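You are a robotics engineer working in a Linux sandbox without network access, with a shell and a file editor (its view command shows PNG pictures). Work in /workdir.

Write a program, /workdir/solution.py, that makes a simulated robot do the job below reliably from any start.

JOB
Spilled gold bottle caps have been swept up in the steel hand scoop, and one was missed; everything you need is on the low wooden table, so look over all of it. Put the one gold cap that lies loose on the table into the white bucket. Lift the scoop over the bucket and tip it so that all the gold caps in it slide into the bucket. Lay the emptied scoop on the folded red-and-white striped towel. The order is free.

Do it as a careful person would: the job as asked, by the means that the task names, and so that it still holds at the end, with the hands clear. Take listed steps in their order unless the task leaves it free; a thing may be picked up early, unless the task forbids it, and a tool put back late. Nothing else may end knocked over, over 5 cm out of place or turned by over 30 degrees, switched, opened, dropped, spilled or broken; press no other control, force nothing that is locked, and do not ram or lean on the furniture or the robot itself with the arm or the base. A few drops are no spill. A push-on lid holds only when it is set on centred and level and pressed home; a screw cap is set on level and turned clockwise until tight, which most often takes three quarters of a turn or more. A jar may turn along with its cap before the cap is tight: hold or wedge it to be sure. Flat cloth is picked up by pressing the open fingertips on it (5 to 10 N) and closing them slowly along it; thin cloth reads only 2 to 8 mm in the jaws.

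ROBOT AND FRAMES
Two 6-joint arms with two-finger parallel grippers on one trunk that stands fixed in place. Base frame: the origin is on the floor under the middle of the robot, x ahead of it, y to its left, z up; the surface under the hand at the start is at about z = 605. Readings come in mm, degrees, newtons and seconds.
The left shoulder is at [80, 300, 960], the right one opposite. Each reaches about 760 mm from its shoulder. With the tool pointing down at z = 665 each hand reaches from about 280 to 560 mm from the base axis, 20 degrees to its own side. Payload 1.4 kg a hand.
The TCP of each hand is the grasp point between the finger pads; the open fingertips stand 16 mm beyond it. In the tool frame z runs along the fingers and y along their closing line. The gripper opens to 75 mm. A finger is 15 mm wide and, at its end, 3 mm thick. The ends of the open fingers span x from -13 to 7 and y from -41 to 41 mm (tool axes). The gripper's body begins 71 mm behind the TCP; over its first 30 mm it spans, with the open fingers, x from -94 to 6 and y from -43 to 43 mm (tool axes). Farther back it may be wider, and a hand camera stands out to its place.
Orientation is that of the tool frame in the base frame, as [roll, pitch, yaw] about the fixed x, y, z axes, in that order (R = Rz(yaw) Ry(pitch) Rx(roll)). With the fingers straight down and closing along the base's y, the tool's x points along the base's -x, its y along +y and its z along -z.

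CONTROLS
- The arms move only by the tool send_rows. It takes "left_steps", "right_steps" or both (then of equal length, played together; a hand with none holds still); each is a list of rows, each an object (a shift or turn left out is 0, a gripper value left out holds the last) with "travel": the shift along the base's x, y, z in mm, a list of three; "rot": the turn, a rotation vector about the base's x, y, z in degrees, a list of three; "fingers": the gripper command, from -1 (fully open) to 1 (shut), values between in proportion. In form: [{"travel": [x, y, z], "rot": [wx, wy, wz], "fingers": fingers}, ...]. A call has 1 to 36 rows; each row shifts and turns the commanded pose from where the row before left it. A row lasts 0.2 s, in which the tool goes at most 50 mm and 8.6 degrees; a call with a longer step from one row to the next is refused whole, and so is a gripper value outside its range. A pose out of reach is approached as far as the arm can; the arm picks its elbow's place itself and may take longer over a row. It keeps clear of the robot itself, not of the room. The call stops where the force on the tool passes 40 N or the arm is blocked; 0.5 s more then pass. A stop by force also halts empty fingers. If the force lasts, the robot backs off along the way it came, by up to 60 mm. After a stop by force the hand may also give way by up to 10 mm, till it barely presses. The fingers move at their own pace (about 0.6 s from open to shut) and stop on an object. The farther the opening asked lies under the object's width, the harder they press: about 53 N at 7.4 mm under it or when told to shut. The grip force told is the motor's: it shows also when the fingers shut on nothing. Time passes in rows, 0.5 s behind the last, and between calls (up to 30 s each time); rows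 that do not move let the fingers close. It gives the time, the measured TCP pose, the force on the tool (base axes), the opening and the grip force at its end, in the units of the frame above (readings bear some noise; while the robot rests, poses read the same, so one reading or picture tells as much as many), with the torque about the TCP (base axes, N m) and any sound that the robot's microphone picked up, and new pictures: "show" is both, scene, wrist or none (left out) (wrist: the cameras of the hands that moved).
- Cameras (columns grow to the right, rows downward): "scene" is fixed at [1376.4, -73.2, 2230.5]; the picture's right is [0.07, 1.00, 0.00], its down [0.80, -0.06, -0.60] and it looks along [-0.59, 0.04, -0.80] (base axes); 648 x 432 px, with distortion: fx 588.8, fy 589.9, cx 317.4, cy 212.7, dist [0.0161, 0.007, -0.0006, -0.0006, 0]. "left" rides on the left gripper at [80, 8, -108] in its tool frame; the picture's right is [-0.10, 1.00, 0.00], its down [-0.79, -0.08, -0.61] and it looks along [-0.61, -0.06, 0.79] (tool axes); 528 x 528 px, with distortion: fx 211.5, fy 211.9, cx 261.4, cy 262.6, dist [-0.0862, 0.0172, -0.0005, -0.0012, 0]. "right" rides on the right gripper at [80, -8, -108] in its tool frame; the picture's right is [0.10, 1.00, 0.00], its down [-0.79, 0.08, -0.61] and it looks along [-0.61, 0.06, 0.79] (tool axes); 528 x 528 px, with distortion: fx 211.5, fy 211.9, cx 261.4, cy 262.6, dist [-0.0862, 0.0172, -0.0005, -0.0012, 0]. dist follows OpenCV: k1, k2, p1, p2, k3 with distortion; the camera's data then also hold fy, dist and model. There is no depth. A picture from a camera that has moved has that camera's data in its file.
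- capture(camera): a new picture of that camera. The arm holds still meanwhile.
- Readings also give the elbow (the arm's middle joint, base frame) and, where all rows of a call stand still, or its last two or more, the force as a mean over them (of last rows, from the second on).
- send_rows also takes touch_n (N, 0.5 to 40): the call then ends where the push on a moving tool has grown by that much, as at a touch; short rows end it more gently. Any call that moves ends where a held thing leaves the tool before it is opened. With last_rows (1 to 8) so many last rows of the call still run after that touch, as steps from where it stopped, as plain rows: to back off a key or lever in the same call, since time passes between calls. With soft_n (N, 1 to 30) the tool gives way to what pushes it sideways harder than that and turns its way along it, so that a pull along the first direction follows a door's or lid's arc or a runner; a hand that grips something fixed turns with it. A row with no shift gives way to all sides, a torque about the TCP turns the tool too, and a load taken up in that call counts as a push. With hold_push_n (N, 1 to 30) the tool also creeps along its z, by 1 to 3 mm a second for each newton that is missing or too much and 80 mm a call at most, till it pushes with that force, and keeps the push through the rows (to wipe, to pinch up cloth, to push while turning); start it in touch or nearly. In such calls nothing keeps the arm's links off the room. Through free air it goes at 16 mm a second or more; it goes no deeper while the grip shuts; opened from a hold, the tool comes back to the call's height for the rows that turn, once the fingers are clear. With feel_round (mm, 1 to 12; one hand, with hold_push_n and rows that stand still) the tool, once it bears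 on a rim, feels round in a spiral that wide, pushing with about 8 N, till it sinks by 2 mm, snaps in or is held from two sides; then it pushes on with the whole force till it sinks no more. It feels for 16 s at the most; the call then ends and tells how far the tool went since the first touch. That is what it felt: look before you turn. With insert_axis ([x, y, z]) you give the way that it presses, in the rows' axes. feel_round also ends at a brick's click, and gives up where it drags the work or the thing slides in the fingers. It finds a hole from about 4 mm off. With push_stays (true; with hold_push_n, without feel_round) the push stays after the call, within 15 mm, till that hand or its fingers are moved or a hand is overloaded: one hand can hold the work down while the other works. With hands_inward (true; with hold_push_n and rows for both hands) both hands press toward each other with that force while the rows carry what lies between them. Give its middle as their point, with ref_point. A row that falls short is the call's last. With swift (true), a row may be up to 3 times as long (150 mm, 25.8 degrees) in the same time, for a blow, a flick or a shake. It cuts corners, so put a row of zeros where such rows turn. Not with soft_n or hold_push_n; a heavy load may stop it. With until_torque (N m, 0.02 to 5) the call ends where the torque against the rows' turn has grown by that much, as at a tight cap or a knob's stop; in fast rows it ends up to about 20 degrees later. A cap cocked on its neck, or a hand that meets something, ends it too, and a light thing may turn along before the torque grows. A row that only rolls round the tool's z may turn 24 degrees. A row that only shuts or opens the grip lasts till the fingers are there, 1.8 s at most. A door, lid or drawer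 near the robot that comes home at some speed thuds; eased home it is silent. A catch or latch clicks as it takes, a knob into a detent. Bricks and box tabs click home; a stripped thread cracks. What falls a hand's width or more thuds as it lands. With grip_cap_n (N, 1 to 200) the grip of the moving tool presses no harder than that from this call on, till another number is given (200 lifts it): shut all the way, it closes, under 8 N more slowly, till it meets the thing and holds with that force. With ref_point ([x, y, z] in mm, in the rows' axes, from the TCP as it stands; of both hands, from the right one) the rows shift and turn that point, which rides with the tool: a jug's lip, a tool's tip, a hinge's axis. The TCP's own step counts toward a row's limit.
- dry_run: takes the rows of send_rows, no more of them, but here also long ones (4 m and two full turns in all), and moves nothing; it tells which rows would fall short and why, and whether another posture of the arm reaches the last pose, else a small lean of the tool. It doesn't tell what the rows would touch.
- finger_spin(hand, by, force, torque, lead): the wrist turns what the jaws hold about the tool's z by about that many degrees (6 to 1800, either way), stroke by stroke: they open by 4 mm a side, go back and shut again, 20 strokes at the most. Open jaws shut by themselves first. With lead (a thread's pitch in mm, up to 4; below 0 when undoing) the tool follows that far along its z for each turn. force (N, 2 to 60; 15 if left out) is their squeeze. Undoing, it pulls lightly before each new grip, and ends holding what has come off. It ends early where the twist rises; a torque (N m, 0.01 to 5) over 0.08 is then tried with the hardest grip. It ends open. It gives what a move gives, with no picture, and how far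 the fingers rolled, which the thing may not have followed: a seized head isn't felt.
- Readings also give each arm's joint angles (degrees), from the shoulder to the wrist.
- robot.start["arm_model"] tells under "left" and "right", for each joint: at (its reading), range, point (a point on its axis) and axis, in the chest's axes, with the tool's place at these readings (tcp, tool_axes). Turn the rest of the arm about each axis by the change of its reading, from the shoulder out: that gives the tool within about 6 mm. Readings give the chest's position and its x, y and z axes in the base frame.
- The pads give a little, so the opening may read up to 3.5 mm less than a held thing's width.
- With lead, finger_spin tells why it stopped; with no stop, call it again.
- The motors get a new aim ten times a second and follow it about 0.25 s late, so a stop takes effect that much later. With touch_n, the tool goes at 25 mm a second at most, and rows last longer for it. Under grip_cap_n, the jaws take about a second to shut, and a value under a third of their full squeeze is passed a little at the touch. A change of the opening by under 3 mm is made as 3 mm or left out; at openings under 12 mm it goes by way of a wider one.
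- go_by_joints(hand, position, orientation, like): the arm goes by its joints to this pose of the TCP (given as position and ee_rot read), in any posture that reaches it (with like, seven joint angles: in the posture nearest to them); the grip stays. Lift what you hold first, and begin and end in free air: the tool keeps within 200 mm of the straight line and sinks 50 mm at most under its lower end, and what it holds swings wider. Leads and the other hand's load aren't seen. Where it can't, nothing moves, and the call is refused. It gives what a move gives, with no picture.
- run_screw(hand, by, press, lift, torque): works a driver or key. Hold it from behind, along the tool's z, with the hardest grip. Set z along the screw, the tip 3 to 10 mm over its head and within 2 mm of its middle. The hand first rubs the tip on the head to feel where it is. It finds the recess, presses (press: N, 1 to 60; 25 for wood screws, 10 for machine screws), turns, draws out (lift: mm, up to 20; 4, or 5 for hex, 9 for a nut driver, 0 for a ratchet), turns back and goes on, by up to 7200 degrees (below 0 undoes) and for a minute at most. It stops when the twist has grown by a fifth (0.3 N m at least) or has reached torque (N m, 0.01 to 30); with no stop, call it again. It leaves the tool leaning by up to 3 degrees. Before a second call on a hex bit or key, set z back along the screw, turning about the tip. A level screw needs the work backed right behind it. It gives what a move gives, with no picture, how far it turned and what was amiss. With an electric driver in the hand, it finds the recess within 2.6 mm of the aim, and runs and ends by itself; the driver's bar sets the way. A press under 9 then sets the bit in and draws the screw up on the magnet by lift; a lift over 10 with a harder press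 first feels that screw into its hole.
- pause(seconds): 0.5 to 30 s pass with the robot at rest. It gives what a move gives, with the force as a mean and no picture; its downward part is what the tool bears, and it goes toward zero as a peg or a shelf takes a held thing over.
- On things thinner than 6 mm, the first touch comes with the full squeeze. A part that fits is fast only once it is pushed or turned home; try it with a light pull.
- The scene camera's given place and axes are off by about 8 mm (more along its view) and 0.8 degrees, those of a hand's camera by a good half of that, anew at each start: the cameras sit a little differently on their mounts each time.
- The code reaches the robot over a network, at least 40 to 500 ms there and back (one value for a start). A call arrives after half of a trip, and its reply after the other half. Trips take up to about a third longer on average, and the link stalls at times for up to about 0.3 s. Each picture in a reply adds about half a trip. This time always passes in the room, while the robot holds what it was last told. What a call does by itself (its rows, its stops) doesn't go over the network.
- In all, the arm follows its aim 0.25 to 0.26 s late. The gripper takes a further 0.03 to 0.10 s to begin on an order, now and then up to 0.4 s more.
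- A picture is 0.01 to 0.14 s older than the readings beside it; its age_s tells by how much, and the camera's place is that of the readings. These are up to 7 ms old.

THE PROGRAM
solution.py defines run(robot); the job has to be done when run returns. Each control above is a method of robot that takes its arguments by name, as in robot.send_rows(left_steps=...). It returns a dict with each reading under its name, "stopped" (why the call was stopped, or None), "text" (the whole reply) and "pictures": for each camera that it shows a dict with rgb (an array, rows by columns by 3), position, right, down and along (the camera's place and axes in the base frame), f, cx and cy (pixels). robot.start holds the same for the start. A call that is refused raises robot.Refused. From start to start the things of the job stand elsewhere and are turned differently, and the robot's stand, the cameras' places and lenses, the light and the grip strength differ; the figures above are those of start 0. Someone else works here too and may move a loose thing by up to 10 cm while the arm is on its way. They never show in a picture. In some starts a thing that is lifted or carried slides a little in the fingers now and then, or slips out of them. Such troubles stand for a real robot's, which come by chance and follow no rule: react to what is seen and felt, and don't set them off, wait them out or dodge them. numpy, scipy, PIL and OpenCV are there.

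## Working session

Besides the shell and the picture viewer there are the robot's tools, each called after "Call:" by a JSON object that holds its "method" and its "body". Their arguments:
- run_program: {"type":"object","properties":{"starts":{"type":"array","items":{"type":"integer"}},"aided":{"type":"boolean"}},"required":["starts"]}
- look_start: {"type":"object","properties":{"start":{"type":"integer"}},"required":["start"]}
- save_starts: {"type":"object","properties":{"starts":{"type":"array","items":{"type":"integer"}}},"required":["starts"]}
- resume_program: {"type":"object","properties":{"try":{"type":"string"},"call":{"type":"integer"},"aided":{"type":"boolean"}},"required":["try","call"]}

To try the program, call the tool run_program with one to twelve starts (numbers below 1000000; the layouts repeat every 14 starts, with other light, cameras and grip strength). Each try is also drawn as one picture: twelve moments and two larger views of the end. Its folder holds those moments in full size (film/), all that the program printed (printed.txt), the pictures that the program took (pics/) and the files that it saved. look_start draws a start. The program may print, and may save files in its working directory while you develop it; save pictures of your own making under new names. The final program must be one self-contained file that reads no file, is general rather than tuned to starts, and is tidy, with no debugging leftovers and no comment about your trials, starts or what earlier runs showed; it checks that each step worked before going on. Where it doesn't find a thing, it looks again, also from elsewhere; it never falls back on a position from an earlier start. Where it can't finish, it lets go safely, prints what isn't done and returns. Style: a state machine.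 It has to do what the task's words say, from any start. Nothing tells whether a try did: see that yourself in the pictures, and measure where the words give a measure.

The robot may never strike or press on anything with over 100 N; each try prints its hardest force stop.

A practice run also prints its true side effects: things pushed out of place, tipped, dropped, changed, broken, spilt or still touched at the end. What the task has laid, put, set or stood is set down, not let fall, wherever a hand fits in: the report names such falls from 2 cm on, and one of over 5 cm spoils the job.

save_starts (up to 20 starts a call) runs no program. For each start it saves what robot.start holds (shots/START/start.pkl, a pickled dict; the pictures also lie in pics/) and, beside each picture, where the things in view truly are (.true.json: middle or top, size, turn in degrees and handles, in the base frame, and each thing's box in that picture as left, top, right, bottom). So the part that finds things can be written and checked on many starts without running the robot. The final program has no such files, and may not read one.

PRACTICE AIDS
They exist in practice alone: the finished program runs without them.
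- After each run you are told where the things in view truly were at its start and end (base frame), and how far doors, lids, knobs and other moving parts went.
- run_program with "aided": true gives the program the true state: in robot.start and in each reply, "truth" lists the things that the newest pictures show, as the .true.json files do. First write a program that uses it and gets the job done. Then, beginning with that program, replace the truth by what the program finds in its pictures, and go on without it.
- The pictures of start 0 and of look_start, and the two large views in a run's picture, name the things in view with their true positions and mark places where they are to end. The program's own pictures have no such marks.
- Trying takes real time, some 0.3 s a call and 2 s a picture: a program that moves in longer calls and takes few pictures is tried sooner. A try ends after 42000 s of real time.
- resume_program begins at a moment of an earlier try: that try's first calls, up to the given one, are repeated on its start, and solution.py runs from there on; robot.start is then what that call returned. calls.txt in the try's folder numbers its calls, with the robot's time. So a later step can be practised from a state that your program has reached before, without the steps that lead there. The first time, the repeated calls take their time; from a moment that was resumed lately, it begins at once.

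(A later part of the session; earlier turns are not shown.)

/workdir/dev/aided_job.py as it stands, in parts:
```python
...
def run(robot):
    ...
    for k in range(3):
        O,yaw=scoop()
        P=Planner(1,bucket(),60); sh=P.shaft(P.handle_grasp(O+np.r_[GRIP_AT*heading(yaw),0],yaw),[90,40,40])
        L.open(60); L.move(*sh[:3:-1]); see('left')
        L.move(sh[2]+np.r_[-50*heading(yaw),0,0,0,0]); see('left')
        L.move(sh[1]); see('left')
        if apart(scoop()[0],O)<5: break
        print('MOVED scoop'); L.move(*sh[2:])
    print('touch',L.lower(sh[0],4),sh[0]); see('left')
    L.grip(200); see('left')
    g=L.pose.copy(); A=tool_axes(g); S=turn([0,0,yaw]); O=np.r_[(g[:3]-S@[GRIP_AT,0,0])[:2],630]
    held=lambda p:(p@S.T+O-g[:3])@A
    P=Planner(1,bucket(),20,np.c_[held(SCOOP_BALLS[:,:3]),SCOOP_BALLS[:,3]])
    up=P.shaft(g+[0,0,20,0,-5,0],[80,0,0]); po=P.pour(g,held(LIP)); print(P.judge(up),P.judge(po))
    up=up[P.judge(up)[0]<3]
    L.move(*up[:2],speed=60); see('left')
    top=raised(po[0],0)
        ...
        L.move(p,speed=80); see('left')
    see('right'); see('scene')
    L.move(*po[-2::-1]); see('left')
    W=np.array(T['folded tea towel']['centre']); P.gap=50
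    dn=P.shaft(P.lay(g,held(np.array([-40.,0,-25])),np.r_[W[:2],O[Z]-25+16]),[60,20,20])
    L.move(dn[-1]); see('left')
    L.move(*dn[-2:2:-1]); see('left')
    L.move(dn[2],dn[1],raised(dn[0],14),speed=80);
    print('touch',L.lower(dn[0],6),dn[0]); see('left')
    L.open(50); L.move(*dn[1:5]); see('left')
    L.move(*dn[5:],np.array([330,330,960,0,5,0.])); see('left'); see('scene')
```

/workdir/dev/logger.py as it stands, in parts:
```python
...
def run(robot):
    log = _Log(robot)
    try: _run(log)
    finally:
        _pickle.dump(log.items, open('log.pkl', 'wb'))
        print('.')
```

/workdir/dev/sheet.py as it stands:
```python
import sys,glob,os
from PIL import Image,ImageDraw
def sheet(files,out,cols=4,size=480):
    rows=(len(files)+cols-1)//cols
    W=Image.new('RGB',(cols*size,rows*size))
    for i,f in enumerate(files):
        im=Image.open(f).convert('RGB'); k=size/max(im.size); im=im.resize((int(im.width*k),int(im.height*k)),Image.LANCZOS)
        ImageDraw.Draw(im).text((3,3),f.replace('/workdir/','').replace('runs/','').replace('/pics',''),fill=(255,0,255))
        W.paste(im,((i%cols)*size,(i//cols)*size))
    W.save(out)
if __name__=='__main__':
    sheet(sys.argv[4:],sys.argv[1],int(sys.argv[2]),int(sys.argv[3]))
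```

```bash
cd /workdir; dev/pr 006 | grep -v "move n"
```

```text
 truth {'bucket': ([500, -50, 737], -90, 0), 'scoop': ([450, 260, 626], 0, 0), 'towel': ([340, 120, 613], -90, 0), 'caps': [[501, -229, 613], [450, 258, 622], [414, 259, 621]]}
 #3 t5.9 r open n2 [461.8 -73. 953.4 29.3 14.5 0.1] F[-5.9, -3.8, -2] g60.1/0 
 #10 t16.7 r lower n2 [ 499.1 -228.3 640.4 -36.3 -7.8 5.6] F[-3, 0, 1.4] g60.1/0.1 
 #11 t17.9 r lower n2 [ 499.5 -228.1 632.3 -36.3 -7.8 5.6] F[-7, 0.6, 4.6] g60.1/0 
 #12 t19.2 r lower n2 [ 500. -227.9 625.4 -36.3 -7.8 5.6] F[-6.6, -1.1, 4.4] g60.1/0.1 
 #13 t20.4 r lower n2 [ 500.4 -228. 624.1 -36.3 -8. 5.4] F[-7.2, -0.7, 6.9] g60.1/0.4 
 #14 t21.6 r lower n2 [ 500.5 -228.3 623.7 -36.4 -8.3 5.2] F[-9.6, -0.4, 10] g60.1/0 
 #15 t22.9 r lower n2 [ 500.5 -227.9 624.5 -36.4 -8.1 5.3] F[3.9, -0.2, 2] g60.1/0 
touch True [ 499.1 -228.5 621.3 -36.5 -7.9 5. ]
 truth {'caps': [[500, -230, 613], [450, 258, 622], [414, 259, 621]]}
 #17 t27 r grip n3 [ 500.1 -229.5 622.9 -36.4 -7.6 5.1] F[-7.6, -0.5, 3.7] g32.8/15.8 
 truth {'caps': [[489, -250, 674], [450, 258, 622], [414, 259, 621]]}
[531.8 -74. 626. 145.9 -19.2 -2.2] (([0., 0., 0., 0., 0., 0., 0., 0., 0., 0.]), ([18.7, 23.4, 27.8, 32.2, 38.1, 42.2, 47.4, 55.8, 70.3, 85.9]))
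 truth {'caps': [[463, -68, 941], [450, 258, 622], [414, 259, 621]]}
 truth {'caps': [[544, -80, 913], [450, 258, 622], [414, 259, 621]]}
 truth {'caps': [[544, -79, 861], [450, 258, 622], [414, 259, 621]]}
 truth {'caps': [[543, -79, 860], [450, 258, 622], [414, 259, 621]]}
 truth {'caps': [[545, -78, 757], [450, 258, 622], [414, 259, 621]]}
 truth {'caps': [[544, -78, 757], [450, 258, 622], [414, 259, 621]]}
 truth {'caps': [[539, -75, 653], [450, 258, 622], [414, 259, 621]]}
 truth {'caps': [[539, -75, 652], [450, 258, 622], [414, 259, 621]]}
 truth {'caps': [[538, -75, 646], [450, 258, 622], [414, 259, 621]]}
 #32 t52.5 r lower n2 [536.1 -76.3 658.3 146.8 -20.9 -2.5] F[-2.3, -1.9, 4.2] g31.7/16 
 truth {'caps': [[538, -75, 637], [450, 258, 622], [414, 259, 621]]}
 #33 t54.4 r lower n2 [534.4 -74.9 649.6 146.6 -20.7 -2.3] F[-7.1, -6.5, 5] g31.7/16 
 truth {'caps': [[536, -75, 629], [450, 258, 622], [414, 259, 621]]}
 #34 t55.7 r lower n2 [533. -74.6 641.7 146.6 -20.2 -2.3] F[-4.9, -4.8, 4.7] g31.7/16.9 
 truth {'caps': [[536, -74, 621], [450, 258, 622], [414, 259, 621]]}
 #35 t57.4 r lower n2 [533.3 -74.2 633.6 146.4 -19.9 -2.4] F[-5, -4.2, 4.6] g31.7/16.6 
 truth {'caps': [[536, -74, 619], [450, 258, 622], [414, 259, 621]]}
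 #36 t58.8 r lower n2 [533.6 -74.1 631.2 146.2 -19.9 -2.4] F[-8.7, -6.1, 7.6] g31.7/16.5 
 truth {'bucket': ([502, -50, 737], -90, 0), 'caps': [[539, -73, 619], [450, 258, 622], [414, 259, 621]]}
 #37 t60 r lower n2 [536.8 -73.2 630.3 146. -20.4 -2.3] F[-6.2, -3.7, 8] g31.7/16.3 
 #38 t62 r lower n2 [536.7 -74.1 631. 145.9 -20.9 -2.9] F[-2.4, -2.6, 1.8] g31.7/16.3 
touch True [531.8 -74. 626. 145.9 -19.2 -2.2]
 truth {'caps': [[540, -73, 617], [450, 258, 622], [414, 259, 621]]}
 #40 t63.9 r open n2 [534.4 -73.7 629.6 145.9 -20.3 -2.8] F[1, 0.8, 0] g41.6/0 
 truth {'caps': [[537, -77, 617], [450, 258, 622], [414, 259, 621]]}
 truth {'caps': [[450, 258, 622], [414, 259, 621]]}
 truth {'caps': [[537, -77, 617], [450, 258, 622], [414, 259, 621]]}
 #50 t82.6 l open n2 [459.5 -15.4 954.6 -37.9 19.9 -0.2] F[-6.1, 5.5, -2.2] g60.1/0.1 
 truth {'caps': [[450, 258, 622], [414, 259, 621]]}
 #57 t93.1 l lower n2 [514.1 259.8 663.5 -0.4 0.6 0. ] F[-6.6, 1.6, 3.9] g60.1/0 
 #58 t94.4 l lower n2 [511.9 260.5 654.2 -0.3 0.4 0.1] F[-1.3, -0.8, 2.8] g60.1/0 
 #59 t95.6 l lower n2 [510.9 260.2 645.1 -0.4 0. 0.1] F[-6.7, -0.1, 2.7] g60.1/0.1 
 #60 t96.9 l lower n2 [513.8 260.2 636.6 -0.3 0.3 0.1] F[-5.7, 1.2, 3.1] g60.1/0.1 
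 #61 t98.1 l lower n2 [513.6 260.1 628.6 -0.3 0.2 0.1] F[-6.6, 1, 3.5] g60.1/0 
 #62 t99.4 l lower n2 [514.4 260.1 626.2 -0.3 0.4 0.1] F[-2.9, -0.5, 1.7] g60.1/0.1 
touch False [513. 260. 630. 0. -0. -0.]
 truth {'scoop': ([450, 260, 626], 0, 1), 'caps': [[450, 259, 621], [414, 259, 622]]}
 #64 t101.6 l grip n3 [514. 259.3 624.6 -0.3 0.4 0.2] F[-0.5, -0.6, 1.8] g20.9/53.7 
(([0. , 0. , 0. , 0. , 0. , 0. , 0. , 0. , 0. , 0.4]), ([ 69.4, 101.7, 118.7, 109.1, 106.9, 112.4, 116.8, 126. , 141.9, 164.8])) (([0., 0., 0., 0., 0.]), ([37.3, 56.5, 63.5, 67.9, 69.3]))
 truth {'scoop': ([450, 260, 672], 0, 5), 'caps': [[450, 259, 667], [414, 258, 670]]}
(([0.4, 0. , 0. , 0. , 0. , 0. , 0. , 0. , 0. , 0. , 0. ]), ([164.8, 147. , 129.7, 113.2, 97.9, 82.3, 63.7, 47.2, 40.6, 38.3, 37.3]))
 truth {'scoop': ([519, 68, 920], 75, 12), 'caps': [[521, 68, 916], [512, 33, 917]]}
 truth {'scoop': ([522, 59, 927], 72, 22), 'caps': [[524, 59, 923], [514, 26, 913]]}
 truth {'scoop': ([519, 44, 925], 70, 34), 'caps': [[511, 30, 911], [481, -8, 625]]}
 truth {'caps': [[508, 24, 907], [455, 17, 617]]}
 truth {'scoop': ([511, 23, 915], 69, 48), 'caps': [[538, -115, 617], [455, 17, 617]]}
 truth {'scoop': ([500, 3, 912], 74, 63)}
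 truth {'caps': []}
 truth {'scoop': ([518, 64, 903], 75, 12)}
 truth {'scoop': ([356, 133, 919], 44, 9)}
 truth {'caps': [[538, -76, 617], [538, -115, 617]]}
 truth {'scoop': ([354, 134, 732], 43, 10)}
 truth {'caps': []}
 truth {'scoop': ([354, 133, 654], 43, 8)}
 truth {'scoop': ([353, 133, 648], 43, 6)}
 #88 t139.1 l lower n2 [396.8 173.6 650.9 42.5 0.8 0.3] F[-3.2, 0.1, 3.8] g20.5/54.3 
 truth {'scoop': ([353, 133, 644], 43, 6)}
 #89 t140.3 l lower n2 [396.2 172.7 642.7 42.4 0.6 0.4] F[-4.5, 1.4, 3.3] g20.5/54.1 
 truth {'scoop': ([355, 133, 643], 43, 7)}
 #90 t141.6 l lower n2 [399. 173.2 637.8 42.4 0.8 0.3] F[-1.3, 1, 3.1] g20.2/54.7 
 truth {'scoop': ([356, 133, 643], 43, 8), 'towel': ([340, 120, 612], -90, 0)}
 #91 t142.9 l lower n2 [400.1 172.2 634.7 42.3 1. 0. ] F[-0.7, 1.2, 7.1] g20.2/54.5 
touch False [397. 173.2 640.6 42.8 0.4 0.2]
 truth {'scoop': ([361, 126, 641], 41, 1), 'towel': ([344, 116, 613], -93, 0)}
 #93 t144.8 l open n2 [398.4 172.9 635.4 42.4 0.8 0.3] F[0.5, 1.5, 3.1] g50.2/0 
 truth {'scoop': ([355, 132, 643], 41, 22)}
 truth {'scoop': ([355, 132, 643], 41, 21)}
.
```

```bash
cd /workdir; ls runs/006*/pics/*.png | xargs -n1 basename | tr '\n' ' '; f=($(ls runs/006*/pics/*.png | grep -v 000_)); python3 dev/sheet.py pics/p1.png 5 390 ${f[3]} ${f[6]} ${f[8]} ${f[9]} ${f[10]} ${f[15]} ${f[16]} ${f[20]} ${f[23]} ${f[25]} ${f[27]} ${f[28]} ${f[30]} ${f[32]} ${f[33]} ${f[34]} ${f[35]} ${f[36]} ${f[37]} ${f[38]}
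```

```text
000_left.png 000_right.png 000_scene.png 002_right.png 006_right.png 009_right.png 011_right.png 019_right.png 022_right.png 024_right.png 027_right.png 030_right.png 032_right.png 034_right.png 037_right.png 038_scene.png 047_right.png 050_right.png 052_right.png 055_right.png 058_right.png 060_left.png 064_left.png 067_left.png 069_left.png 078_left.png 080_left.png 083_left.png 086_left.png 087_right.png 089_left.png 092_left.png 094_left.png 096_left.png 097_right.png 099_scene.png 101_left.png 104_left.png 106_left.png 113_left.png 117_left.png 119_left.png 120_scene.png 
```

View /workdir/pics/p1.png

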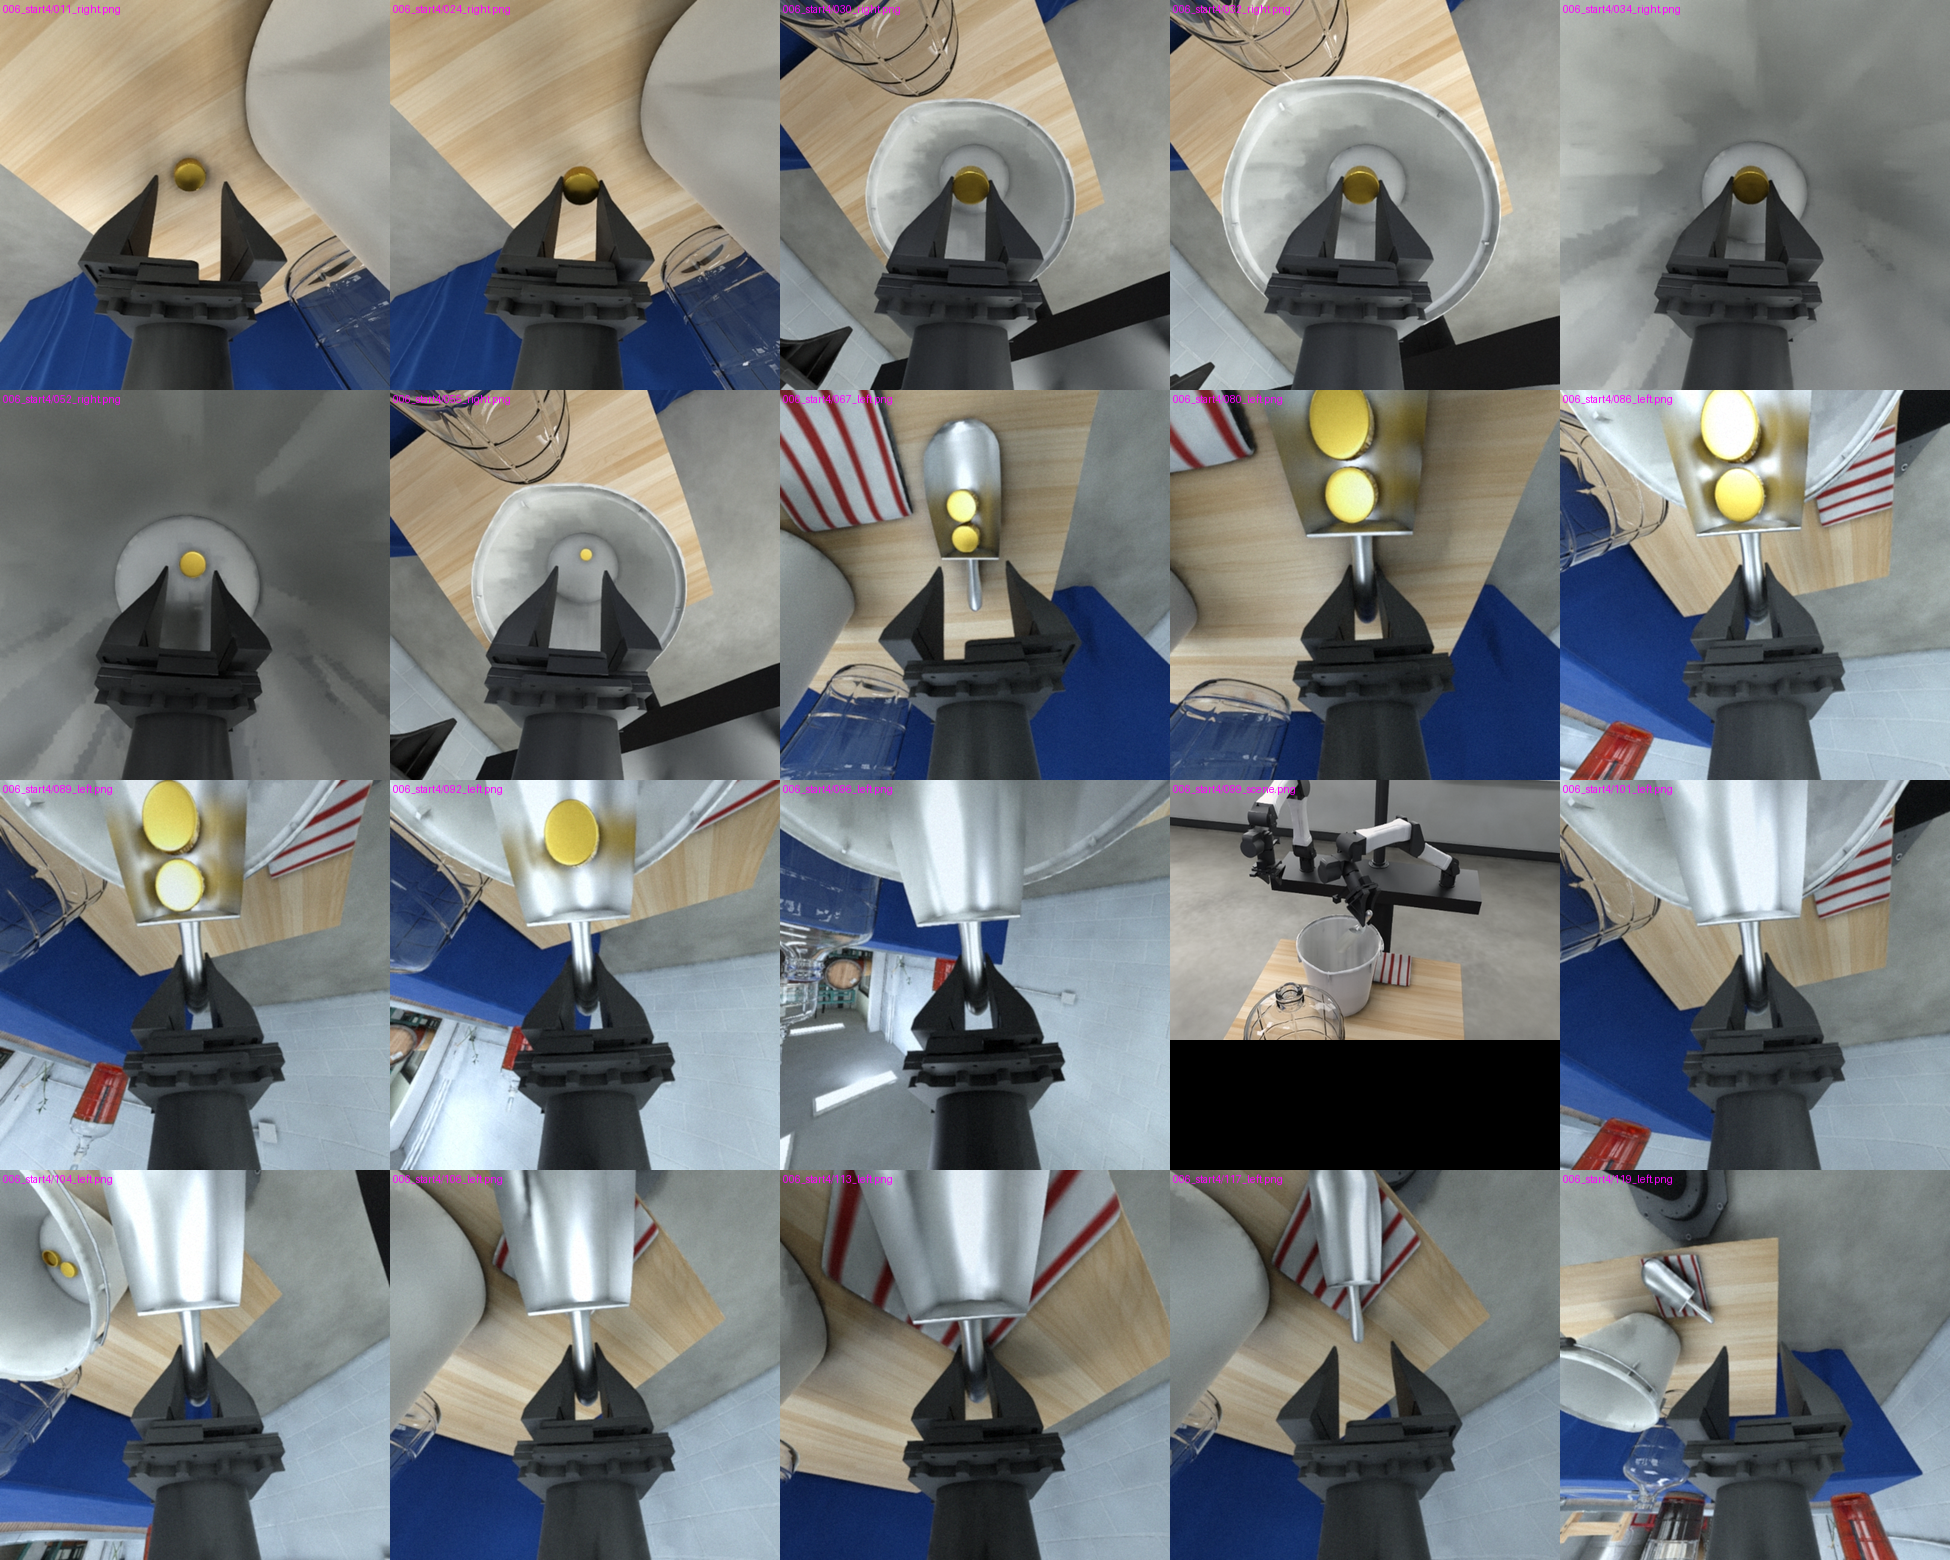

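```bash
cd /workdir; sed -i 's/L.lower(sh\[0\],4)/L.lower(sh[0],0)/; s/L.lower(dn\[0\],6)/L.lower(dn[0],0)/' dev/aided_job.py; sed -i "s/print('.')/print('.'+' '*1500+'.')/" dev/logger.py; cat src/00_head.py src/20_plan.py src/30_arm.py dev/aided_job.py dev/logger.py > solution.py
```

```text
(no output)
```

Call:
{"method": "run_program", "body": {"starts": [20,21,22,23,24,25,26,27,28,29,30,31], "aided": true}}

```text
start 20: the program ran to its end; ended at 115 s after 95 calls; force stops 0; side effects: none; picture: runs/007_start20/film.png
truly, at the start (base frame, mm): spare screw cap middle [348.0, -255.0, 613.0], turned 3.0 degrees; bucket middle [500.0, -50.0, 737.0], turned -90.0 degrees; flour scoop middle [450.0, 260.0, 626.0], turned 0.0 degrees; spare screw cap middle [450.0, 258.0, 622.0], turned -90.0 degrees; spare screw cap middle [414.0, 259.0, 621.0], turned -90.0 degrees; folded tea towel middle [340.0, 120.0, 613.0], turned -90.0 degrees; bucket handle middle [367.0, -50.0, 843.0], turned to 93.0 degrees (shut 93.0, open -93.0)
truly, at the end (base frame, mm): bucket middle [502.0, -49.0, 737.0], turned -90.0 degrees; flour scoop middle [354.0, 126.0, 642.0], turned 44.0 degrees; spare screw cap middle [283.0, 63.0, 636.0], turned -44.0 degrees; folded tea towel middle [340.0, 120.0, 613.0], turned -90.0 degrees; bucket handle middle [369.0, -50.0, 843.0], turned to 93.0 degrees (shut 93.0, open -93.0)
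truly, parts that move: bucket handle turns from 93 (shut) to -93 (open) degrees: 93 at the start, 93 to 93 on the way, 93 at the end
n8 [395.  174.6 666.3  44.6   0.5   0.1] F[-1.6, 0.6, 2.1] g20.9/52.2  
      truth {'scoop': ([351.0, 129.0, 648.0], 44.0, 10), 'caps': [[282.0, 65.0, 636.0]]}
  #87 t106.5 l lower n2 [395.1 174.9 657.9  44.6   0.5   0.1] F[-2.2, 0.9, 3.1] g20.9/51.7  
      truth {'scoop': ([351.0, 129.0, 643.0], 44.0, 10)}
  #88 t107.5 l lower n2 [395.5 175.  649.3  44.7   0.4   0.2] F[-4.2, 1.1, 4.0] g20.9/52.4  
touch False [395.5 174.8 647.6  44.6   0.8   0.2]
  #89 capture left see
      truth {'scoop': ([354.0, 126.0, 642.0], 44.0, 1), 'caps': [[284.0, 63.0, 636.0]]}
  #90 t108.8 l open n2 [396.6 174.5 648.7  44.6   0.8  -0.1] F[-3.5, 2.2, 2.8] g50.0/0.0  
      truth {'scoop': ([354.0, 126.0, 642.0], 44.0, 0), 'caps': [[283.0, 63.0, 636.0]]}
  #91 t110.8 l move n7 [392.6 175.8 770.4  44.5   0.2   1. ] F[0.3, 0.4, -1.4] g50.0/0.0  
  #92 capture left see
  #93 t114.3 l move n14 [331.6 330.7 960.6  -0.1   4.8   0.1] F[5.7, -0.8, 1.9] g50.0/0.0  
  #94 capture left see
  #95 capture scene see
.                                                                                                                                                                                                                                                                                                                                                                                                                                                                                                                                                                                                                                                                                                                                                                                                                                                                                                                                                                                                                                                                                                                                                                                                                                                                                                                    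                                                                                                                                                                                                                                        .

start 21: the program ran to its end; ended at 119 s after 93 calls; force stops 0; side effects: none; picture: runs/007_start21/film.png
truly, at the start (base frame, mm): spare screw cap middle [395.0, -201.0, 613.0], turned 62.0 degrees; bucket middle [500.0, 0.0, 737.0], turned -90.0 degrees; flour scoop middle [450.0, 310.0, 626.0], turned 0.0 degrees; spare screw cap middle [450.0, 308.0, 622.0], turned -90.0 degrees; spare screw cap middle [414.0, 309.0, 621.0], turned -90.0 degrees; folded tea towel middle [340.0, 170.0, 613.0], turned -90.0 degrees; bucket handle middle [367.0, 0.0, 843.0], turned to 93.0 degrees (shut 93.0, open -93.0)
truly, at the end (base frame, mm): bucket middle [500.0, 0.0, 737.0], turned -90.0 degrees; flour scoop middle [355.0, 177.0, 642.0], turned 45.0 degrees; spare screw cap middle [309.0, 135.0, 638.0], turned -16.0 degrees; spare screw cap middle [285.0, 113.0, 635.0], turned -43.0 degrees; folded tea towel middle [340.0, 170.0, 613.0], turned -90.0 degrees; bucket handle middle [367.0, 0.0, 843.0], turned to 93.0 degrees (shut 93.0, open -93.0)
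truly, parts that move: bucket handle turns from 93 (shut) to -93 (open) degrees: 93 at the start, 93 to 93 on the way, 93 at the end
.6  44.    0.3   0.4] F[-3.1, 0.1, 2.6] g20.7/59.6  
      truth {'scoop': ([353.0, 178.0, 648.0], 45.0, 5), 'caps': [[307.0, 137.0, 640.0], [285.0, 114.0, 636.0]]}
  #85 t110.0 l lower n2 [396.1 223.9 655.   44.1   0.2   0.4] F[-2.8, -0.9, 2.1] g20.7/60.0  
      truth {'scoop': ([353.0, 178.0, 644.0], 45.0, 5), 'caps': [[307.0, 137.0, 639.0], [284.0, 114.0, 636.0]]}
  #86 t111.0 l lower n2 [396.9 223.9 646.7  44.1   0.3   0.3] F[-1.6, -0.3, 2.5] g21.0/60.1  
touch False [396.2 224.1 645.3  44.    0.1   0.3]
  #87 capture left see
      truth {'scoop': ([355.0, 177.0, 642.0], 45.0, 0), 'caps': [[309.0, 135.0, 638.0], [285.0, 113.0, 635.0]]}
  #88 t112.8 l open n2 [396.8 223.7 646.9  44.    0.3   0.3] F[-1.1, -0.7, 0.3] g49.8/0.0  
  #89 t114.8 l move n7 [390.7 224.3 768.3  44.   -0.4   1.2] F[-1.9, -0.3, -3.5] g49.8/0.1  
  #90 capture left see
  #91 t118.4 l move n14 [329.5 329.7 957.9   0.3   4.8   0.3] F[3.4, -0.5, 1.2] g49.8/0.1  
  #92 capture left see
  #93 capture scene see
.                                                                                                                                                                                                                                                                                                                                                                                                                                                                                                                                                                                                                                                                                                                                                                                                                                                                                                                                                                                                                                                                                                                                                                                                                                                                                                                    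                                                                                                                                                                                                                                        .

start 22: the program ran to its end; ended at 136 s after 95 calls; force stops 0; side effects: none; picture: runs/007_start22/film.png
truly, at the start (base frame, mm): spare screw cap middle [317.0, -263.0, 613.0], turned -74.0 degrees; bucket middle [500.0, -50.0, 737.0], turned -90.0 degrees; flour scoop middle [450.0, 260.0, 626.0], turned 0.0 degrees; spare screw cap middle [450.0, 258.0, 622.0], turned -90.0 degrees; spare screw cap middle [414.0, 259.0, 621.0], turned -90.0 degrees; folded tea towel middle [340.0, 120.0, 613.0], turned -90.0 degrees; bucket handle middle [367.0, -50.0, 843.0], turned to 93.0 degrees (shut 93.0, open -93.0)
truly, at the end (base frame, mm): bucket middle [500.0, -50.0, 737.0], turned -90.0 degrees; flour scoop middle [351.0, 127.0, 642.0], turned 44.0 degrees; spare screw cap middle [303.0, 88.0, 638.0], turned -43.0 degrees; spare screw cap middle [282.0, 64.0, 635.0], turned -47.0 degrees; folded tea towel middle [340.0, 120.0, 613.0], turned -90.0 degrees; bucket handle middle [367.0, -50.0, 843.0], turned to 93.0 degrees (shut 93.0, open -93.0)
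truly, parts that move: bucket handle turns from 93 (shut) to -93 (open) degrees: 93 at the start, 93 to 93 on the way, 93 at the end
 174.9 661.7  43.9   0.6   0.1] F[-2.6, 1.3, 1.7] g21.2/50.0  
      truth {'scoop': ([350.0, 129.0, 647.0], 44.0, 5), 'caps': [[300.0, 89.0, 640.0], [279.0, 63.0, 639.0]]}
  #87 t125.8 l lower n2 [395.6 174.7 654.6  43.9   0.4   0.3] F[-4.6, 0.9, 2.8] g21.2/49.6  
      truth {'scoop': ([350.0, 129.0, 643.0], 44.0, 5), 'caps': [[299.0, 89.0, 638.0], [278.0, 63.0, 639.0]]}
  #88 t127.0 l lower n2 [395.5 174.4 646.4  43.9   0.4   0.4] F[-4.7, 1.5, 3.4] g21.2/49.7  
touch False [396.  174.3 645.7  43.8   0.4   0.2]
  #89 capture left see
      truth {'scoop': ([351.0, 127.0, 642.0], 44.0, 0), 'caps': [[303.0, 88.0, 638.0], [282.0, 64.0, 635.0]]}
  #90 t128.7 l open n2 [396.2 174.3 646.7  43.9   0.5   0.4] F[-2.7, 1.1, 2.9] g50.4/0.1  
  #91 t130.9 l move n7 [391.4 176.1 768.9  43.9  -0.1   1.2] F[-0.3, 0.1, -2.6] g50.4/0.0  
  #92 capture left see
  #93 t134.9 l move n14 [330.8 328.  958.2   0.2   4.5   0.2] F[6.1, -0.4, 2.4] g50.4/0.1  
  #94 capture left see
  #95 capture scene see
.                                                                                                                                                                                                                                                                                                                                                                                                                                                                                                                                                                                                                                                                                                                                                                                                                                                                                                                                                                                                                                                                                                                                                                                                                                                                                                                    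                                                                                                                                                                                                                                        .

start 23: the program ran to its end; ended at 131 s after 96 calls; force stops 0; side effects: none; picture: runs/007_start23/film.png
truly, at the start (base frame, mm): spare screw cap middle [417.0, -272.0, 613.0], turned -173.0 degrees; bucket middle [550.0, -100.0, 737.0], turned -90.0 degrees; flour scoop middle [500.0, 210.0, 626.0], turned 0.0 degrees; spare screw cap middle [500.0, 208.0, 622.0], turned -90.0 degrees; spare screw cap middle [464.0, 209.0, 621.0], turned -90.0 degrees; folded tea towel middle [390.0, 70.0, 613.0], turned -90.0 degrees; bucket handle middle [417.0, -100.0, 843.0], turned to 93.0 degrees (shut 93.0, open -93.0)
truly, at the end (base frame, mm): bucket middle [551.0, -101.0, 737.0], turned -90.0 degrees; flour scoop middle [400.0, 83.0, 642.0], turned 62.0 degrees; spare screw cap middle [364.0, 31.0, 639.0], turned -59.0 degrees; spare screw cap middle [353.0, 1.0, 636.0], turned -78.0 degrees; folded tea towel middle [390.0, 70.0, 613.0], turned -90.0 degrees; bucket handle middle [418.0, -100.0, 843.0], turned to 93.0 degrees (shut 93.0, open -93.0)
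truly, parts that move: bucket handle turns from 93 (shut) to -93 (open) degrees: 93 at the start, 93 to 93 on the way, 93 at the end
48.0], [351.0, 5.0, 644.0]]}
  #87 t120.0 l move n8 [425.7 142.7 659.4  62.5   9.1   0.2] F[-2.6, 1.6, 1.7] g21.2/53.7  
      truth {'scoop': ([398.0, 85.0, 646.0], 62.0, 2), 'caps': [[362.0, 33.0, 641.0], [351.0, 3.0, 637.0]]}
  #88 t121.1 l lower n2 [425.4 141.  651.5  62.5   9.1   0.2] F[-3.2, 3.0, 1.6] g21.2/53.2  
      truth {'scoop': ([400.0, 83.0, 643.0], 62.0, 1), 'caps': [[364.0, 31.0, 639.0], [353.0, 1.0, 636.0]]}
  #89 t122.2 l lower n2 [427.3 138.9 647.2  62.5   9.    0.2] F[-3.2, 3.1, 2.3] g21.2/52.7  
touch False [426.5 138.9 645.3  62.3   8.7  -0.2]
  #90 capture left see
      truth {'scoop': ([400.0, 83.0, 642.0], 62.0, 0)}
  #91 t123.8 l open n2 [430.1 138.  647.1  62.5   9.1  -0.5] F[-1.3, 1.5, 1.6] g50.4/0.1  
  #92 t125.9 l move n7 [423.2 142.9 766.1  62.6   9.    0.6] F[-0.6, -0.6, -2.6] g50.4/0.1  
  #93 capture left see
  #94 t130.2 l move n16 [333.4 329.2 958.5   0.    5.    0.1] F[0.5, -2.5, 0.2] g50.4/0.2  
  #95 capture left see
  #96 capture scene see
.                                                                                                                                                                                                                                                                                                                                                                                                                                                                                                                                                                                                                                                                                                                                                                                                                                                                                                                                                                                                                                                                                                                                                                                                                                                                                                                    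                                                                                                                                                                                                                                        .

start 24: the program ran to its end; ended at 129 s after 89 calls; force stops 0; side effects: none; picture: runs/007_start24/film.png
truly, at the start (base frame, mm): spare screw cap middle [523.0, -227.0, 613.0], turned -90.0 degrees; bucket middle [600.0, -50.0, 737.0], turned -90.0 degrees; flour scoop middle [550.0, 260.0, 626.0], turned 0.0 degrees; spare screw cap middle [550.0, 258.0, 622.0], turned -90.0 degrees; spare screw cap middle [514.0, 259.0, 621.0], turned -90.0 degrees; folded tea towel middle [440.0, 120.0, 613.0], turned -90.0 degrees; bucket handle middle [467.0, -50.0, 843.0], turned to 93.0 degrees (shut 93.0, open -93.0)
truly, at the end (base frame, mm): spare screw cap middle [617.0, -59.0, 617.0], turned -16.0 degrees; bucket middle [600.0, -50.0, 737.0], turned -90.0 degrees; flour scoop middle [446.0, 133.0, 642.0], turned 75.0 degrees; spare screw cap middle [425.0, 74.0, 638.0], turned -24.0 degrees; spare screw cap middle [419.0, 43.0, 635.0], turned -74.0 degrees; folded tea towel middle [440.0, 120.0, 613.0], turned -90.0 degrees; bucket handle middle [467.0, -50.0, 843.0], turned to 93.0 degrees (shut 93.0, open -93.0)
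truly, parts that move: bucket handle turns from 93 (shut) to -93 (open) degrees: 93 at the start, 93 to 93 on the way, 93 at the end
: [[617.0, -59.0, 617.0], [421.0, 76.0, 640.0], [417.0, 44.0, 636.0]]}
  #81 t118.1 l lower n2 [456.7 198.1 656.5  77.9  19.1  -0.8] F[-0.5, 1.6, 2.4] g20.8/58.0  
      truth {'scoop': ([443.0, 134.0, 643.0], 75.0, 9), 'caps': [[617.0, -59.0, 617.0], [420.0, 75.0, 638.0], [416.0, 43.0, 636.0]]}
  #82 t119.3 l lower n2 [456.9 196.5 648.2  78.   19.1  -0.9] F[-3.0, 2.3, 3.8] g20.8/57.9  
touch False [455.7 196.4 646.3  77.9  18.9  -0.8]
  #83 capture left see
      truth {'scoop': ([446.0, 133.0, 642.0], 75.0, 1), 'caps': [[617.0, -59.0, 617.0], [425.0, 74.0, 638.0], [419.0, 43.0, 635.0]]}
  #84 t121.0 l open n2 [457.4 193.9 648.2  77.9  19.1  -1.3] F[-1.8, 1.2, 1.9] g49.9/0.1  
      truth {'scoop': ([446.0, 133.0, 642.0], 75.0, 2)}
  #85 t123.2 l move n7 [453.1 197.3 766.9  77.6  19.    0. ] F[3.6, -2.4, -3.3] g49.9/0.0  
  #86 capture left see
  #87 t127.9 l move n18 [331.5 330.  957.9   0.1   5.1   0. ] F[4.3, -0.5, 1.6] g49.9/0.1  
  #88 capture left see
  #89 capture scene see
.                                                                                                                                                                                                                                                                                                                                                                                                                                                                                                                                                                                                                                                                                                                                                                                                                                                                                                                                                                                                                                                                                                                                                                                                                                                                                                                    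                                                                                                                                                                                                                                        .

start 25: the program ran to its end; ended at 143 s after 95 calls; force stops 0; side effects: none; picture: runs/007_start25/film.png
truly, at the start (base frame, mm): spare screw cap middle [363.0, -215.0, 613.0], turned -34.0 degrees; bucket middle [550.0, -50.0, 737.0], turned -90.0 degrees; flour scoop middle [500.0, 260.0, 626.0], turned 0.0 degrees; spare screw cap middle [500.0, 258.0, 622.0], turned -90.0 degrees; spare screw cap middle [464.0, 259.0, 621.0], turned -90.0 degrees; folded tea towel middle [390.0, 120.0, 613.0], turned -90.0 degrees; bucket handle middle [417.0, -50.0, 843.0], turned to 93.0 degrees (shut 93.0, open -93.0)
truly, at the end (base frame, mm): bucket middle [550.0, -50.0, 737.0], turned -90.0 degrees; flour scoop middle [401.0, 134.0, 642.0], turned 55.0 degrees; spare screw cap middle [361.0, 86.0, 638.0], turned -11.0 degrees; spare screw cap middle [345.0, 59.0, 635.0], turned -61.0 degrees; folded tea towel middle [390.0, 120.0, 613.0], turned -90.0 degrees; bucket handle middle [417.0, -50.0, 843.0], turned to 93.0 degrees (shut 93.0, open -93.0)
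truly, parts that move: bucket handle turns from 93 (shut) to -93 (open) degrees: 93 at the start, 93 to 93 on the way, 93 at the end
184.2 662.5  54.6   7.7  -0.1] F[-4.7, 0.8, 3.4] g21.1/49.4  
      truth {'scoop': ([401.0, 134.0, 648.0], 55.0, 3), 'caps': [[358.0, 86.0, 641.0], [343.0, 55.0, 639.0]]}
  #87 t132.9 l lower n2 [435.1 183.8 654.6  54.5   7.6   0.1] F[-3.0, 0.7, 2.0] g21.1/50.1  
      truth {'scoop': ([401.0, 134.0, 643.0], 55.0, 1), 'caps': [[358.0, 85.0, 639.0], [343.0, 55.0, 639.0]]}
  #88 t134.0 l lower n2 [435.6 184.4 647.1  54.6   7.6   0.2] F[-1.3, -0.5, 3.0] g21.1/49.8  
touch False [435.7 183.2 645.9  54.3   7.2   0.1]
  #89 capture left see
      truth {'scoop': ([401.0, 134.0, 642.0], 55.0, 0), 'caps': [[361.0, 86.0, 638.0], [345.0, 59.0, 635.0]]}
  #90 t135.9 l open n2 [435.8 183.2 646.4  54.5   7.4   0.2] F[-3.0, 1.1, 2.1] g50.1/0.0  
  #91 t138.1 l move n7 [431.1 184.3 767.3  54.5   7.1   1.1] F[2.6, -0.4, -4.4] g50.1/0.0  
  #92 capture left see
  #93 t142.5 l move n15 [333.1 329.8 958.    0.2   4.9   0.2] F[4.5, -0.2, 0.2] g50.1/0.1  
  #94 capture left see
  #95 capture scene see
.                                                                                                                                                                                                                                                                                                                                                                                                                                                                                                                                                                                                                                                                                                                                                                                                                                                                                                                                                                                                                                                                                                                                                                                                                                                                                                                    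                                                                                                                                                                                                                                        .

start 26: the program ran to its end; ended at 147 s after 96 calls; force stops 0; side effects: none; picture: runs/007_start26/film.png
truly, at the start (base frame, mm): spare screw cap middle [530.0, -283.0, 613.0], turned -80.0 degrees; bucket middle [550.0, -50.0, 737.0], turned -90.0 degrees; flour scoop middle [500.0, 260.0, 626.0], turned 0.0 degrees; spare screw cap middle [500.0, 258.0, 622.0], turned -90.0 degrees; spare screw cap middle [464.0, 259.0, 621.0], turned -90.0 degrees; folded tea towel middle [390.0, 120.0, 613.0], turned -90.0 degrees; bucket handle middle [417.0, -50.0, 843.0], turned to 93.0 degrees (shut 93.0, open -93.0)
truly, at the end (base frame, mm): bucket middle [550.0, -50.0, 737.0], turned -90.0 degrees; flour scoop middle [404.0, 130.0, 642.0], turned 53.0 degrees; spare screw cap middle [361.0, 84.0, 639.0], turned -79.0 degrees; spare screw cap middle [344.0, 57.0, 636.0], turned -90.0 degrees; folded tea towel middle [390.0, 120.0, 613.0], turned -90.0 degrees; bucket handle middle [417.0, -50.0, 843.0], turned to 93.0 degrees (shut 93.0, open -93.0)
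truly, parts that move: bucket handle turns from 93 (shut) to -93 (open) degrees: 93 at the start, 93 to 93 on the way, 93 at the end
 183.6 655.4  53.6   7.4   1.1] F[-2.7, 0.6, 2.1] g20.7/58.6  
      truth {'scoop': ([401.0, 132.0, 643.0], 53.0, 8), 'caps': [[358.0, 86.0, 638.0], [342.0, 58.0, 636.0]]}
  #88 t135.5 l lower n2 [435.4 182.6 647.1  53.5   7.3   1.1] F[-1.8, 1.3, 4.7] g20.4/59.0  
      truth {'scoop': ([402.0, 132.0, 642.0], 53.0, 8), 'caps': [[358.0, 86.0, 639.0], [342.0, 59.0, 637.0]]}
  #89 t136.8 l lower n2 [436.1 183.1 645.1  53.6   7.4   1.1] F[-3.0, 0.2, 4.5] g20.7/58.9  
touch False [436.  183.  645.1  53.9   7.1   0.3]
  #90 capture left see
      truth {'scoop': ([404.0, 130.0, 642.0], 53.0, 0), 'caps': [[361.0, 84.0, 639.0], [344.0, 57.0, 636.0]]}
  #91 t138.8 l open n2 [439.4 182.5 645.1  53.8   7.7   0.4] F[-3.3, 0.8, 3.2] g49.6/0.0  
  #92 t141.0 l move n7 [430.8 184.5 766.8  53.4   6.9   1.3] F[4.0, -1.9, -3.5] g49.6/0.0  
  #93 capture left see
  #94 t145.4 l move n15 [331.5 330.1 959.5   0.2   5.3   0.5] F[3.5, -1.4, 0.7] g49.6/0.0  
  #95 capture left see
  #96 capture scene see
.                                                                                                                                                                                                                                                                                                                                                                                                                                                                                                                                                                                                                                                                                                                                                                                                                                                                                                                                                                                                                                                                                                                                                                                                                                                                                                                    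                                                                                                                                                                                                                                        .

start 27: the program ran to its end; ended at 115 s after 95 calls; force stops 0; side effects: none; picture: runs/007_start27/film.png
truly, at the start (base frame, mm): spare screw cap middle [449.0, -345.0, 613.0], turned 21.0 degrees; bucket middle [500.0, -50.0, 737.0], turned -90.0 degrees; flour scoop middle [450.0, 260.0, 626.0], turned 0.0 degrees; spare screw cap middle [450.0, 258.0, 622.0], turned -90.0 degrees; spare screw cap middle [414.0, 259.0, 621.0], turned -90.0 degrees; folded tea towel middle [340.0, 120.0, 613.0], turned -90.0 degrees; bucket handle middle [367.0, -50.0, 843.0], turned to 93.0 degrees (shut 93.0, open -93.0)
truly, at the end (base frame, mm): bucket middle [502.0, -49.0, 737.0], turned -90.0 degrees; flour scoop middle [359.0, 127.0, 642.0], turned 47.0 degrees; spare screw cap middle [484.0, -118.0, 627.0], turned -111.0 degrees; spare screw cap middle [507.0, -111.0, 617.0], turned -134.0 degrees; folded tea towel middle [340.0, 120.0, 613.0], turned -90.0 degrees; bucket handle middle [370.0, -50.0, 843.0], turned to 93.0 degrees (shut 93.0, open -93.0)
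truly, parts that move: bucket handle turns from 93 (shut) to -93 (open) degrees: 93 at the start, 93 to 93 on the way, 93 at the end
 #85 capture left see
      truth {'scoop': ([358.0, 129.0, 652.0], 47.0, 6)}
  #86 t106.3 l move n8 [396.5 174.2 663.8  44.3   0.9   0.2] F[-3.5, 0.6, 2.5] g21.1/53.6  
      truth {'scoop': ([357.0, 129.0, 647.0], 47.0, 5)}
  #87 t107.2 l lower n2 [396.5 174.6 655.5  44.3   0.9   0.2] F[-2.8, 1.0, 2.2] g21.1/53.4  
      truth {'scoop': ([357.0, 129.0, 643.0], 47.0, 5)}
  #88 t108.2 l lower n2 [395.7 174.1 648.7  44.2   1.    0.1] F[-1.5, 1.2, 2.0] g21.1/54.0  
touch False [396.  174.3 646.7  43.9   0.5   0.1]
  #89 capture left see
      truth {'scoop': ([359.0, 127.0, 642.0], 47.0, 2)}
  #90 t109.5 l open n2 [396.  174.2 647.7  44.    0.9   0.1] F[-3.0, 0.7, 2.1] g49.9/0.1  
      truth {'scoop': ([359.0, 127.0, 642.0], 47.0, 0)}
  #91 t111.4 l move n7 [389.9 174.4 768.7  44.    0.2   1.1] F[2.0, 0.6, -3.2] g49.9/0.0  
  #92 capture left see
  #93 t114.9 l move n14 [330.4 329.6 958.9   0.2   4.7   0.3] F[3.8, -0.3, 1.9] g49.9/0.2  
  #94 capture left see
  #95 capture scene see
.                                                                                                                                                                                                                                                                                                                                                                                                                                                                                                                                                                                                                                                                                                                                                                                                                                                                                                                                                                                                                                                                                                                                                                                                                                                                                                                    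                                                                                                                                                                                                                                        .

start 28: the program crashed; ended at 99 s after 66 calls; force stops 0; side effects: none; picture: runs/007_start28/film.png
truly, at the start (base frame, mm): spare screw cap middle [353.0, -267.0, 613.0], turned -49.0 degrees; bucket middle [550.0, -50.0, 737.0], turned -90.0 degrees; flour scoop middle [500.0, 260.0, 626.0], turned 0.0 degrees; spare screw cap middle [500.0, 258.0, 622.0], turned -90.0 degrees; spare screw cap middle [464.0, 259.0, 621.0], turned -90.0 degrees; folded tea towel middle [390.0, 120.0, 613.0], turned -90.0 degrees; bucket handle middle [417.0, -50.0, 843.0], turned to 93.0 degrees (shut 93.0, open -93.0)
truly, at the end (base frame, mm): bucket middle [550.0, -50.0, 737.0], turned -90.0 degrees; flour scoop middle [489.0, 251.0, 626.0], turned 4.0 degrees; spare screw cap middle [481.0, 254.0, 622.0], turned -70.0 degrees; spare screw cap middle [421.0, 245.0, 620.0], turned -30.0 degrees; folded tea towel middle [390.0, 120.0, 613.0], turned -90.0 degrees; bucket handle middle [418.0, -50.0, 843.0], turned to 93.0 degrees (shut 93.0, open -93.0)
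truly, parts that move: bucket handle turns from 93 (shut) to -93 (open) degrees: 93 at the start, 93 to 93 on the way, 93 at the end
75.3, 107.2, 120.2, 111.6, 110. , 115.8, 123.4, 130.2, 144.8, 165.7])) (array([0., 0., 0., 0., 0.]), array([38.3, 55.6, 58.6, 61.9, 60.2]))
      truth {'scoop': ([489.0, 251.0, 626.0], 4.0, 1), 'caps': [[481.0, 253.0, 622.0], [421.0, 245.0, 620.0]]}
  #66 t98.7 l move n10 [532.2 262.5 703.8   0.1   1.9   0.6] F[1.4, -0.2, -1.1] g0.0/37.7 STOP in row 10 (left hand): the held thing left the tool; the commanded  
.                                                                                                                                                                                                                                                                                                                                                                                                                                                                                                                                                                                                                                                                                                                                                                                                                                                                                                                                                                                                                                                                                                                                                                                                                                                                                                                                                                                                                                                                                                                                                            .
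Traceback (most recent call last):
  File "solution.py", line 514, in run
    try: _run(log)
         ~~~~^^^^^
  File "solution.py", line 460, in run
    L.move(*up[:2],speed=60); see('left')
    ~~~~~~^^^^^^^^^^^^^^^^^^
  File "solution.py", line 362, in move
    raise Blocked(f"the {self.name} arm met something")
<run_path>.Blocked: the left arm met something

start 29: the program ran to its end; ended at 125 s after 95 calls; force stops 0; side effects: none; picture: runs/007_start29/film.png
truly, at the start (base frame, mm): spare screw cap middle [444.0, -321.0, 613.0], turned -10.0 degrees; bucket middle [500.0, -100.0, 737.0], turned -90.0 degrees; flour scoop middle [450.0, 210.0, 626.0], turned 0.0 degrees; spare screw cap middle [450.0, 208.0, 622.0], turned -90.0 degrees; spare screw cap middle [414.0, 209.0, 621.0], turned -90.0 degrees; folded tea towel middle [340.0, 70.0, 613.0], turned -90.0 degrees; bucket handle middle [367.0, -100.0, 843.0], turned to 93.0 degrees (shut 93.0, open -93.0)
truly, at the end (base frame, mm): bucket middle [501.0, -100.0, 737.0], turned -90.0 degrees; flour scoop middle [365.0, 79.0, 642.0], turned 55.0 degrees; spare screw cap middle [427.0, -102.0, 617.0], turned 176.0 degrees; spare screw cap middle [461.0, -142.0, 617.0], turned 10.0 degrees; folded tea towel middle [340.0, 70.0, 613.0], turned -90.0 degrees; bucket handle middle [369.0, -100.0, 843.0], turned to 93.0 degrees (shut 93.0, open -93.0)
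truly, parts that move: bucket handle turns from 93 (shut) to -93 (open) degrees: 93 at the start, 93 to 93 on the way, 93 at the end
]]}
  #85 capture left see
      truth {'scoop': ([361.0, 81.0, 655.0], 55.0, 9)}
  #86 t114.1 l move n8 [392.2 128.9 660.3  48.2   1.    0.2] F[-1.7, 0.7, 1.2] g20.6/60.3  
      truth {'scoop': ([362.0, 80.0, 648.0], 55.0, 9)}
  #87 t115.2 l lower n2 [393.  128.4 653.   48.3   1.1  -0.2] F[-2.7, 1.3, 3.3] g20.6/60.1  
      truth {'scoop': ([362.0, 80.0, 644.0], 55.0, 9)}
  #88 t116.3 l lower n2 [392.7 127.9 647.1  48.3   1.1  -0.5] F[-1.9, 0.5, 1.4] g20.6/60.2  
touch False [391.7 128.4 645.4  48.5   0.6  -0.1]
  #89 capture left see
      truth {'scoop': ([365.0, 79.0, 642.0], 55.0, 1)}
  #90 t118.3 l open n2 [392.5 127.6 647.1  48.3   1.1  -0.4] F[-0.5, 0.0, 1.9] g49.6/0.1  
  #91 t120.4 l move n7 [387.5 130.7 767.7  47.9   0.4   1.1] F[4.5, -0.3, -3.8] g49.6/0.1  
  #92 capture left see
      truth {'scoop': ([365.0, 79.0, 642.0], 55.0, 0)}
  #93 t124.1 l move n14 [331.4 328.6 957.7   0.2   4.7   0.3] F[3.3, 0.0, 1.1] g49.6/0.1  
  #94 capture left see
  #95 capture scene see
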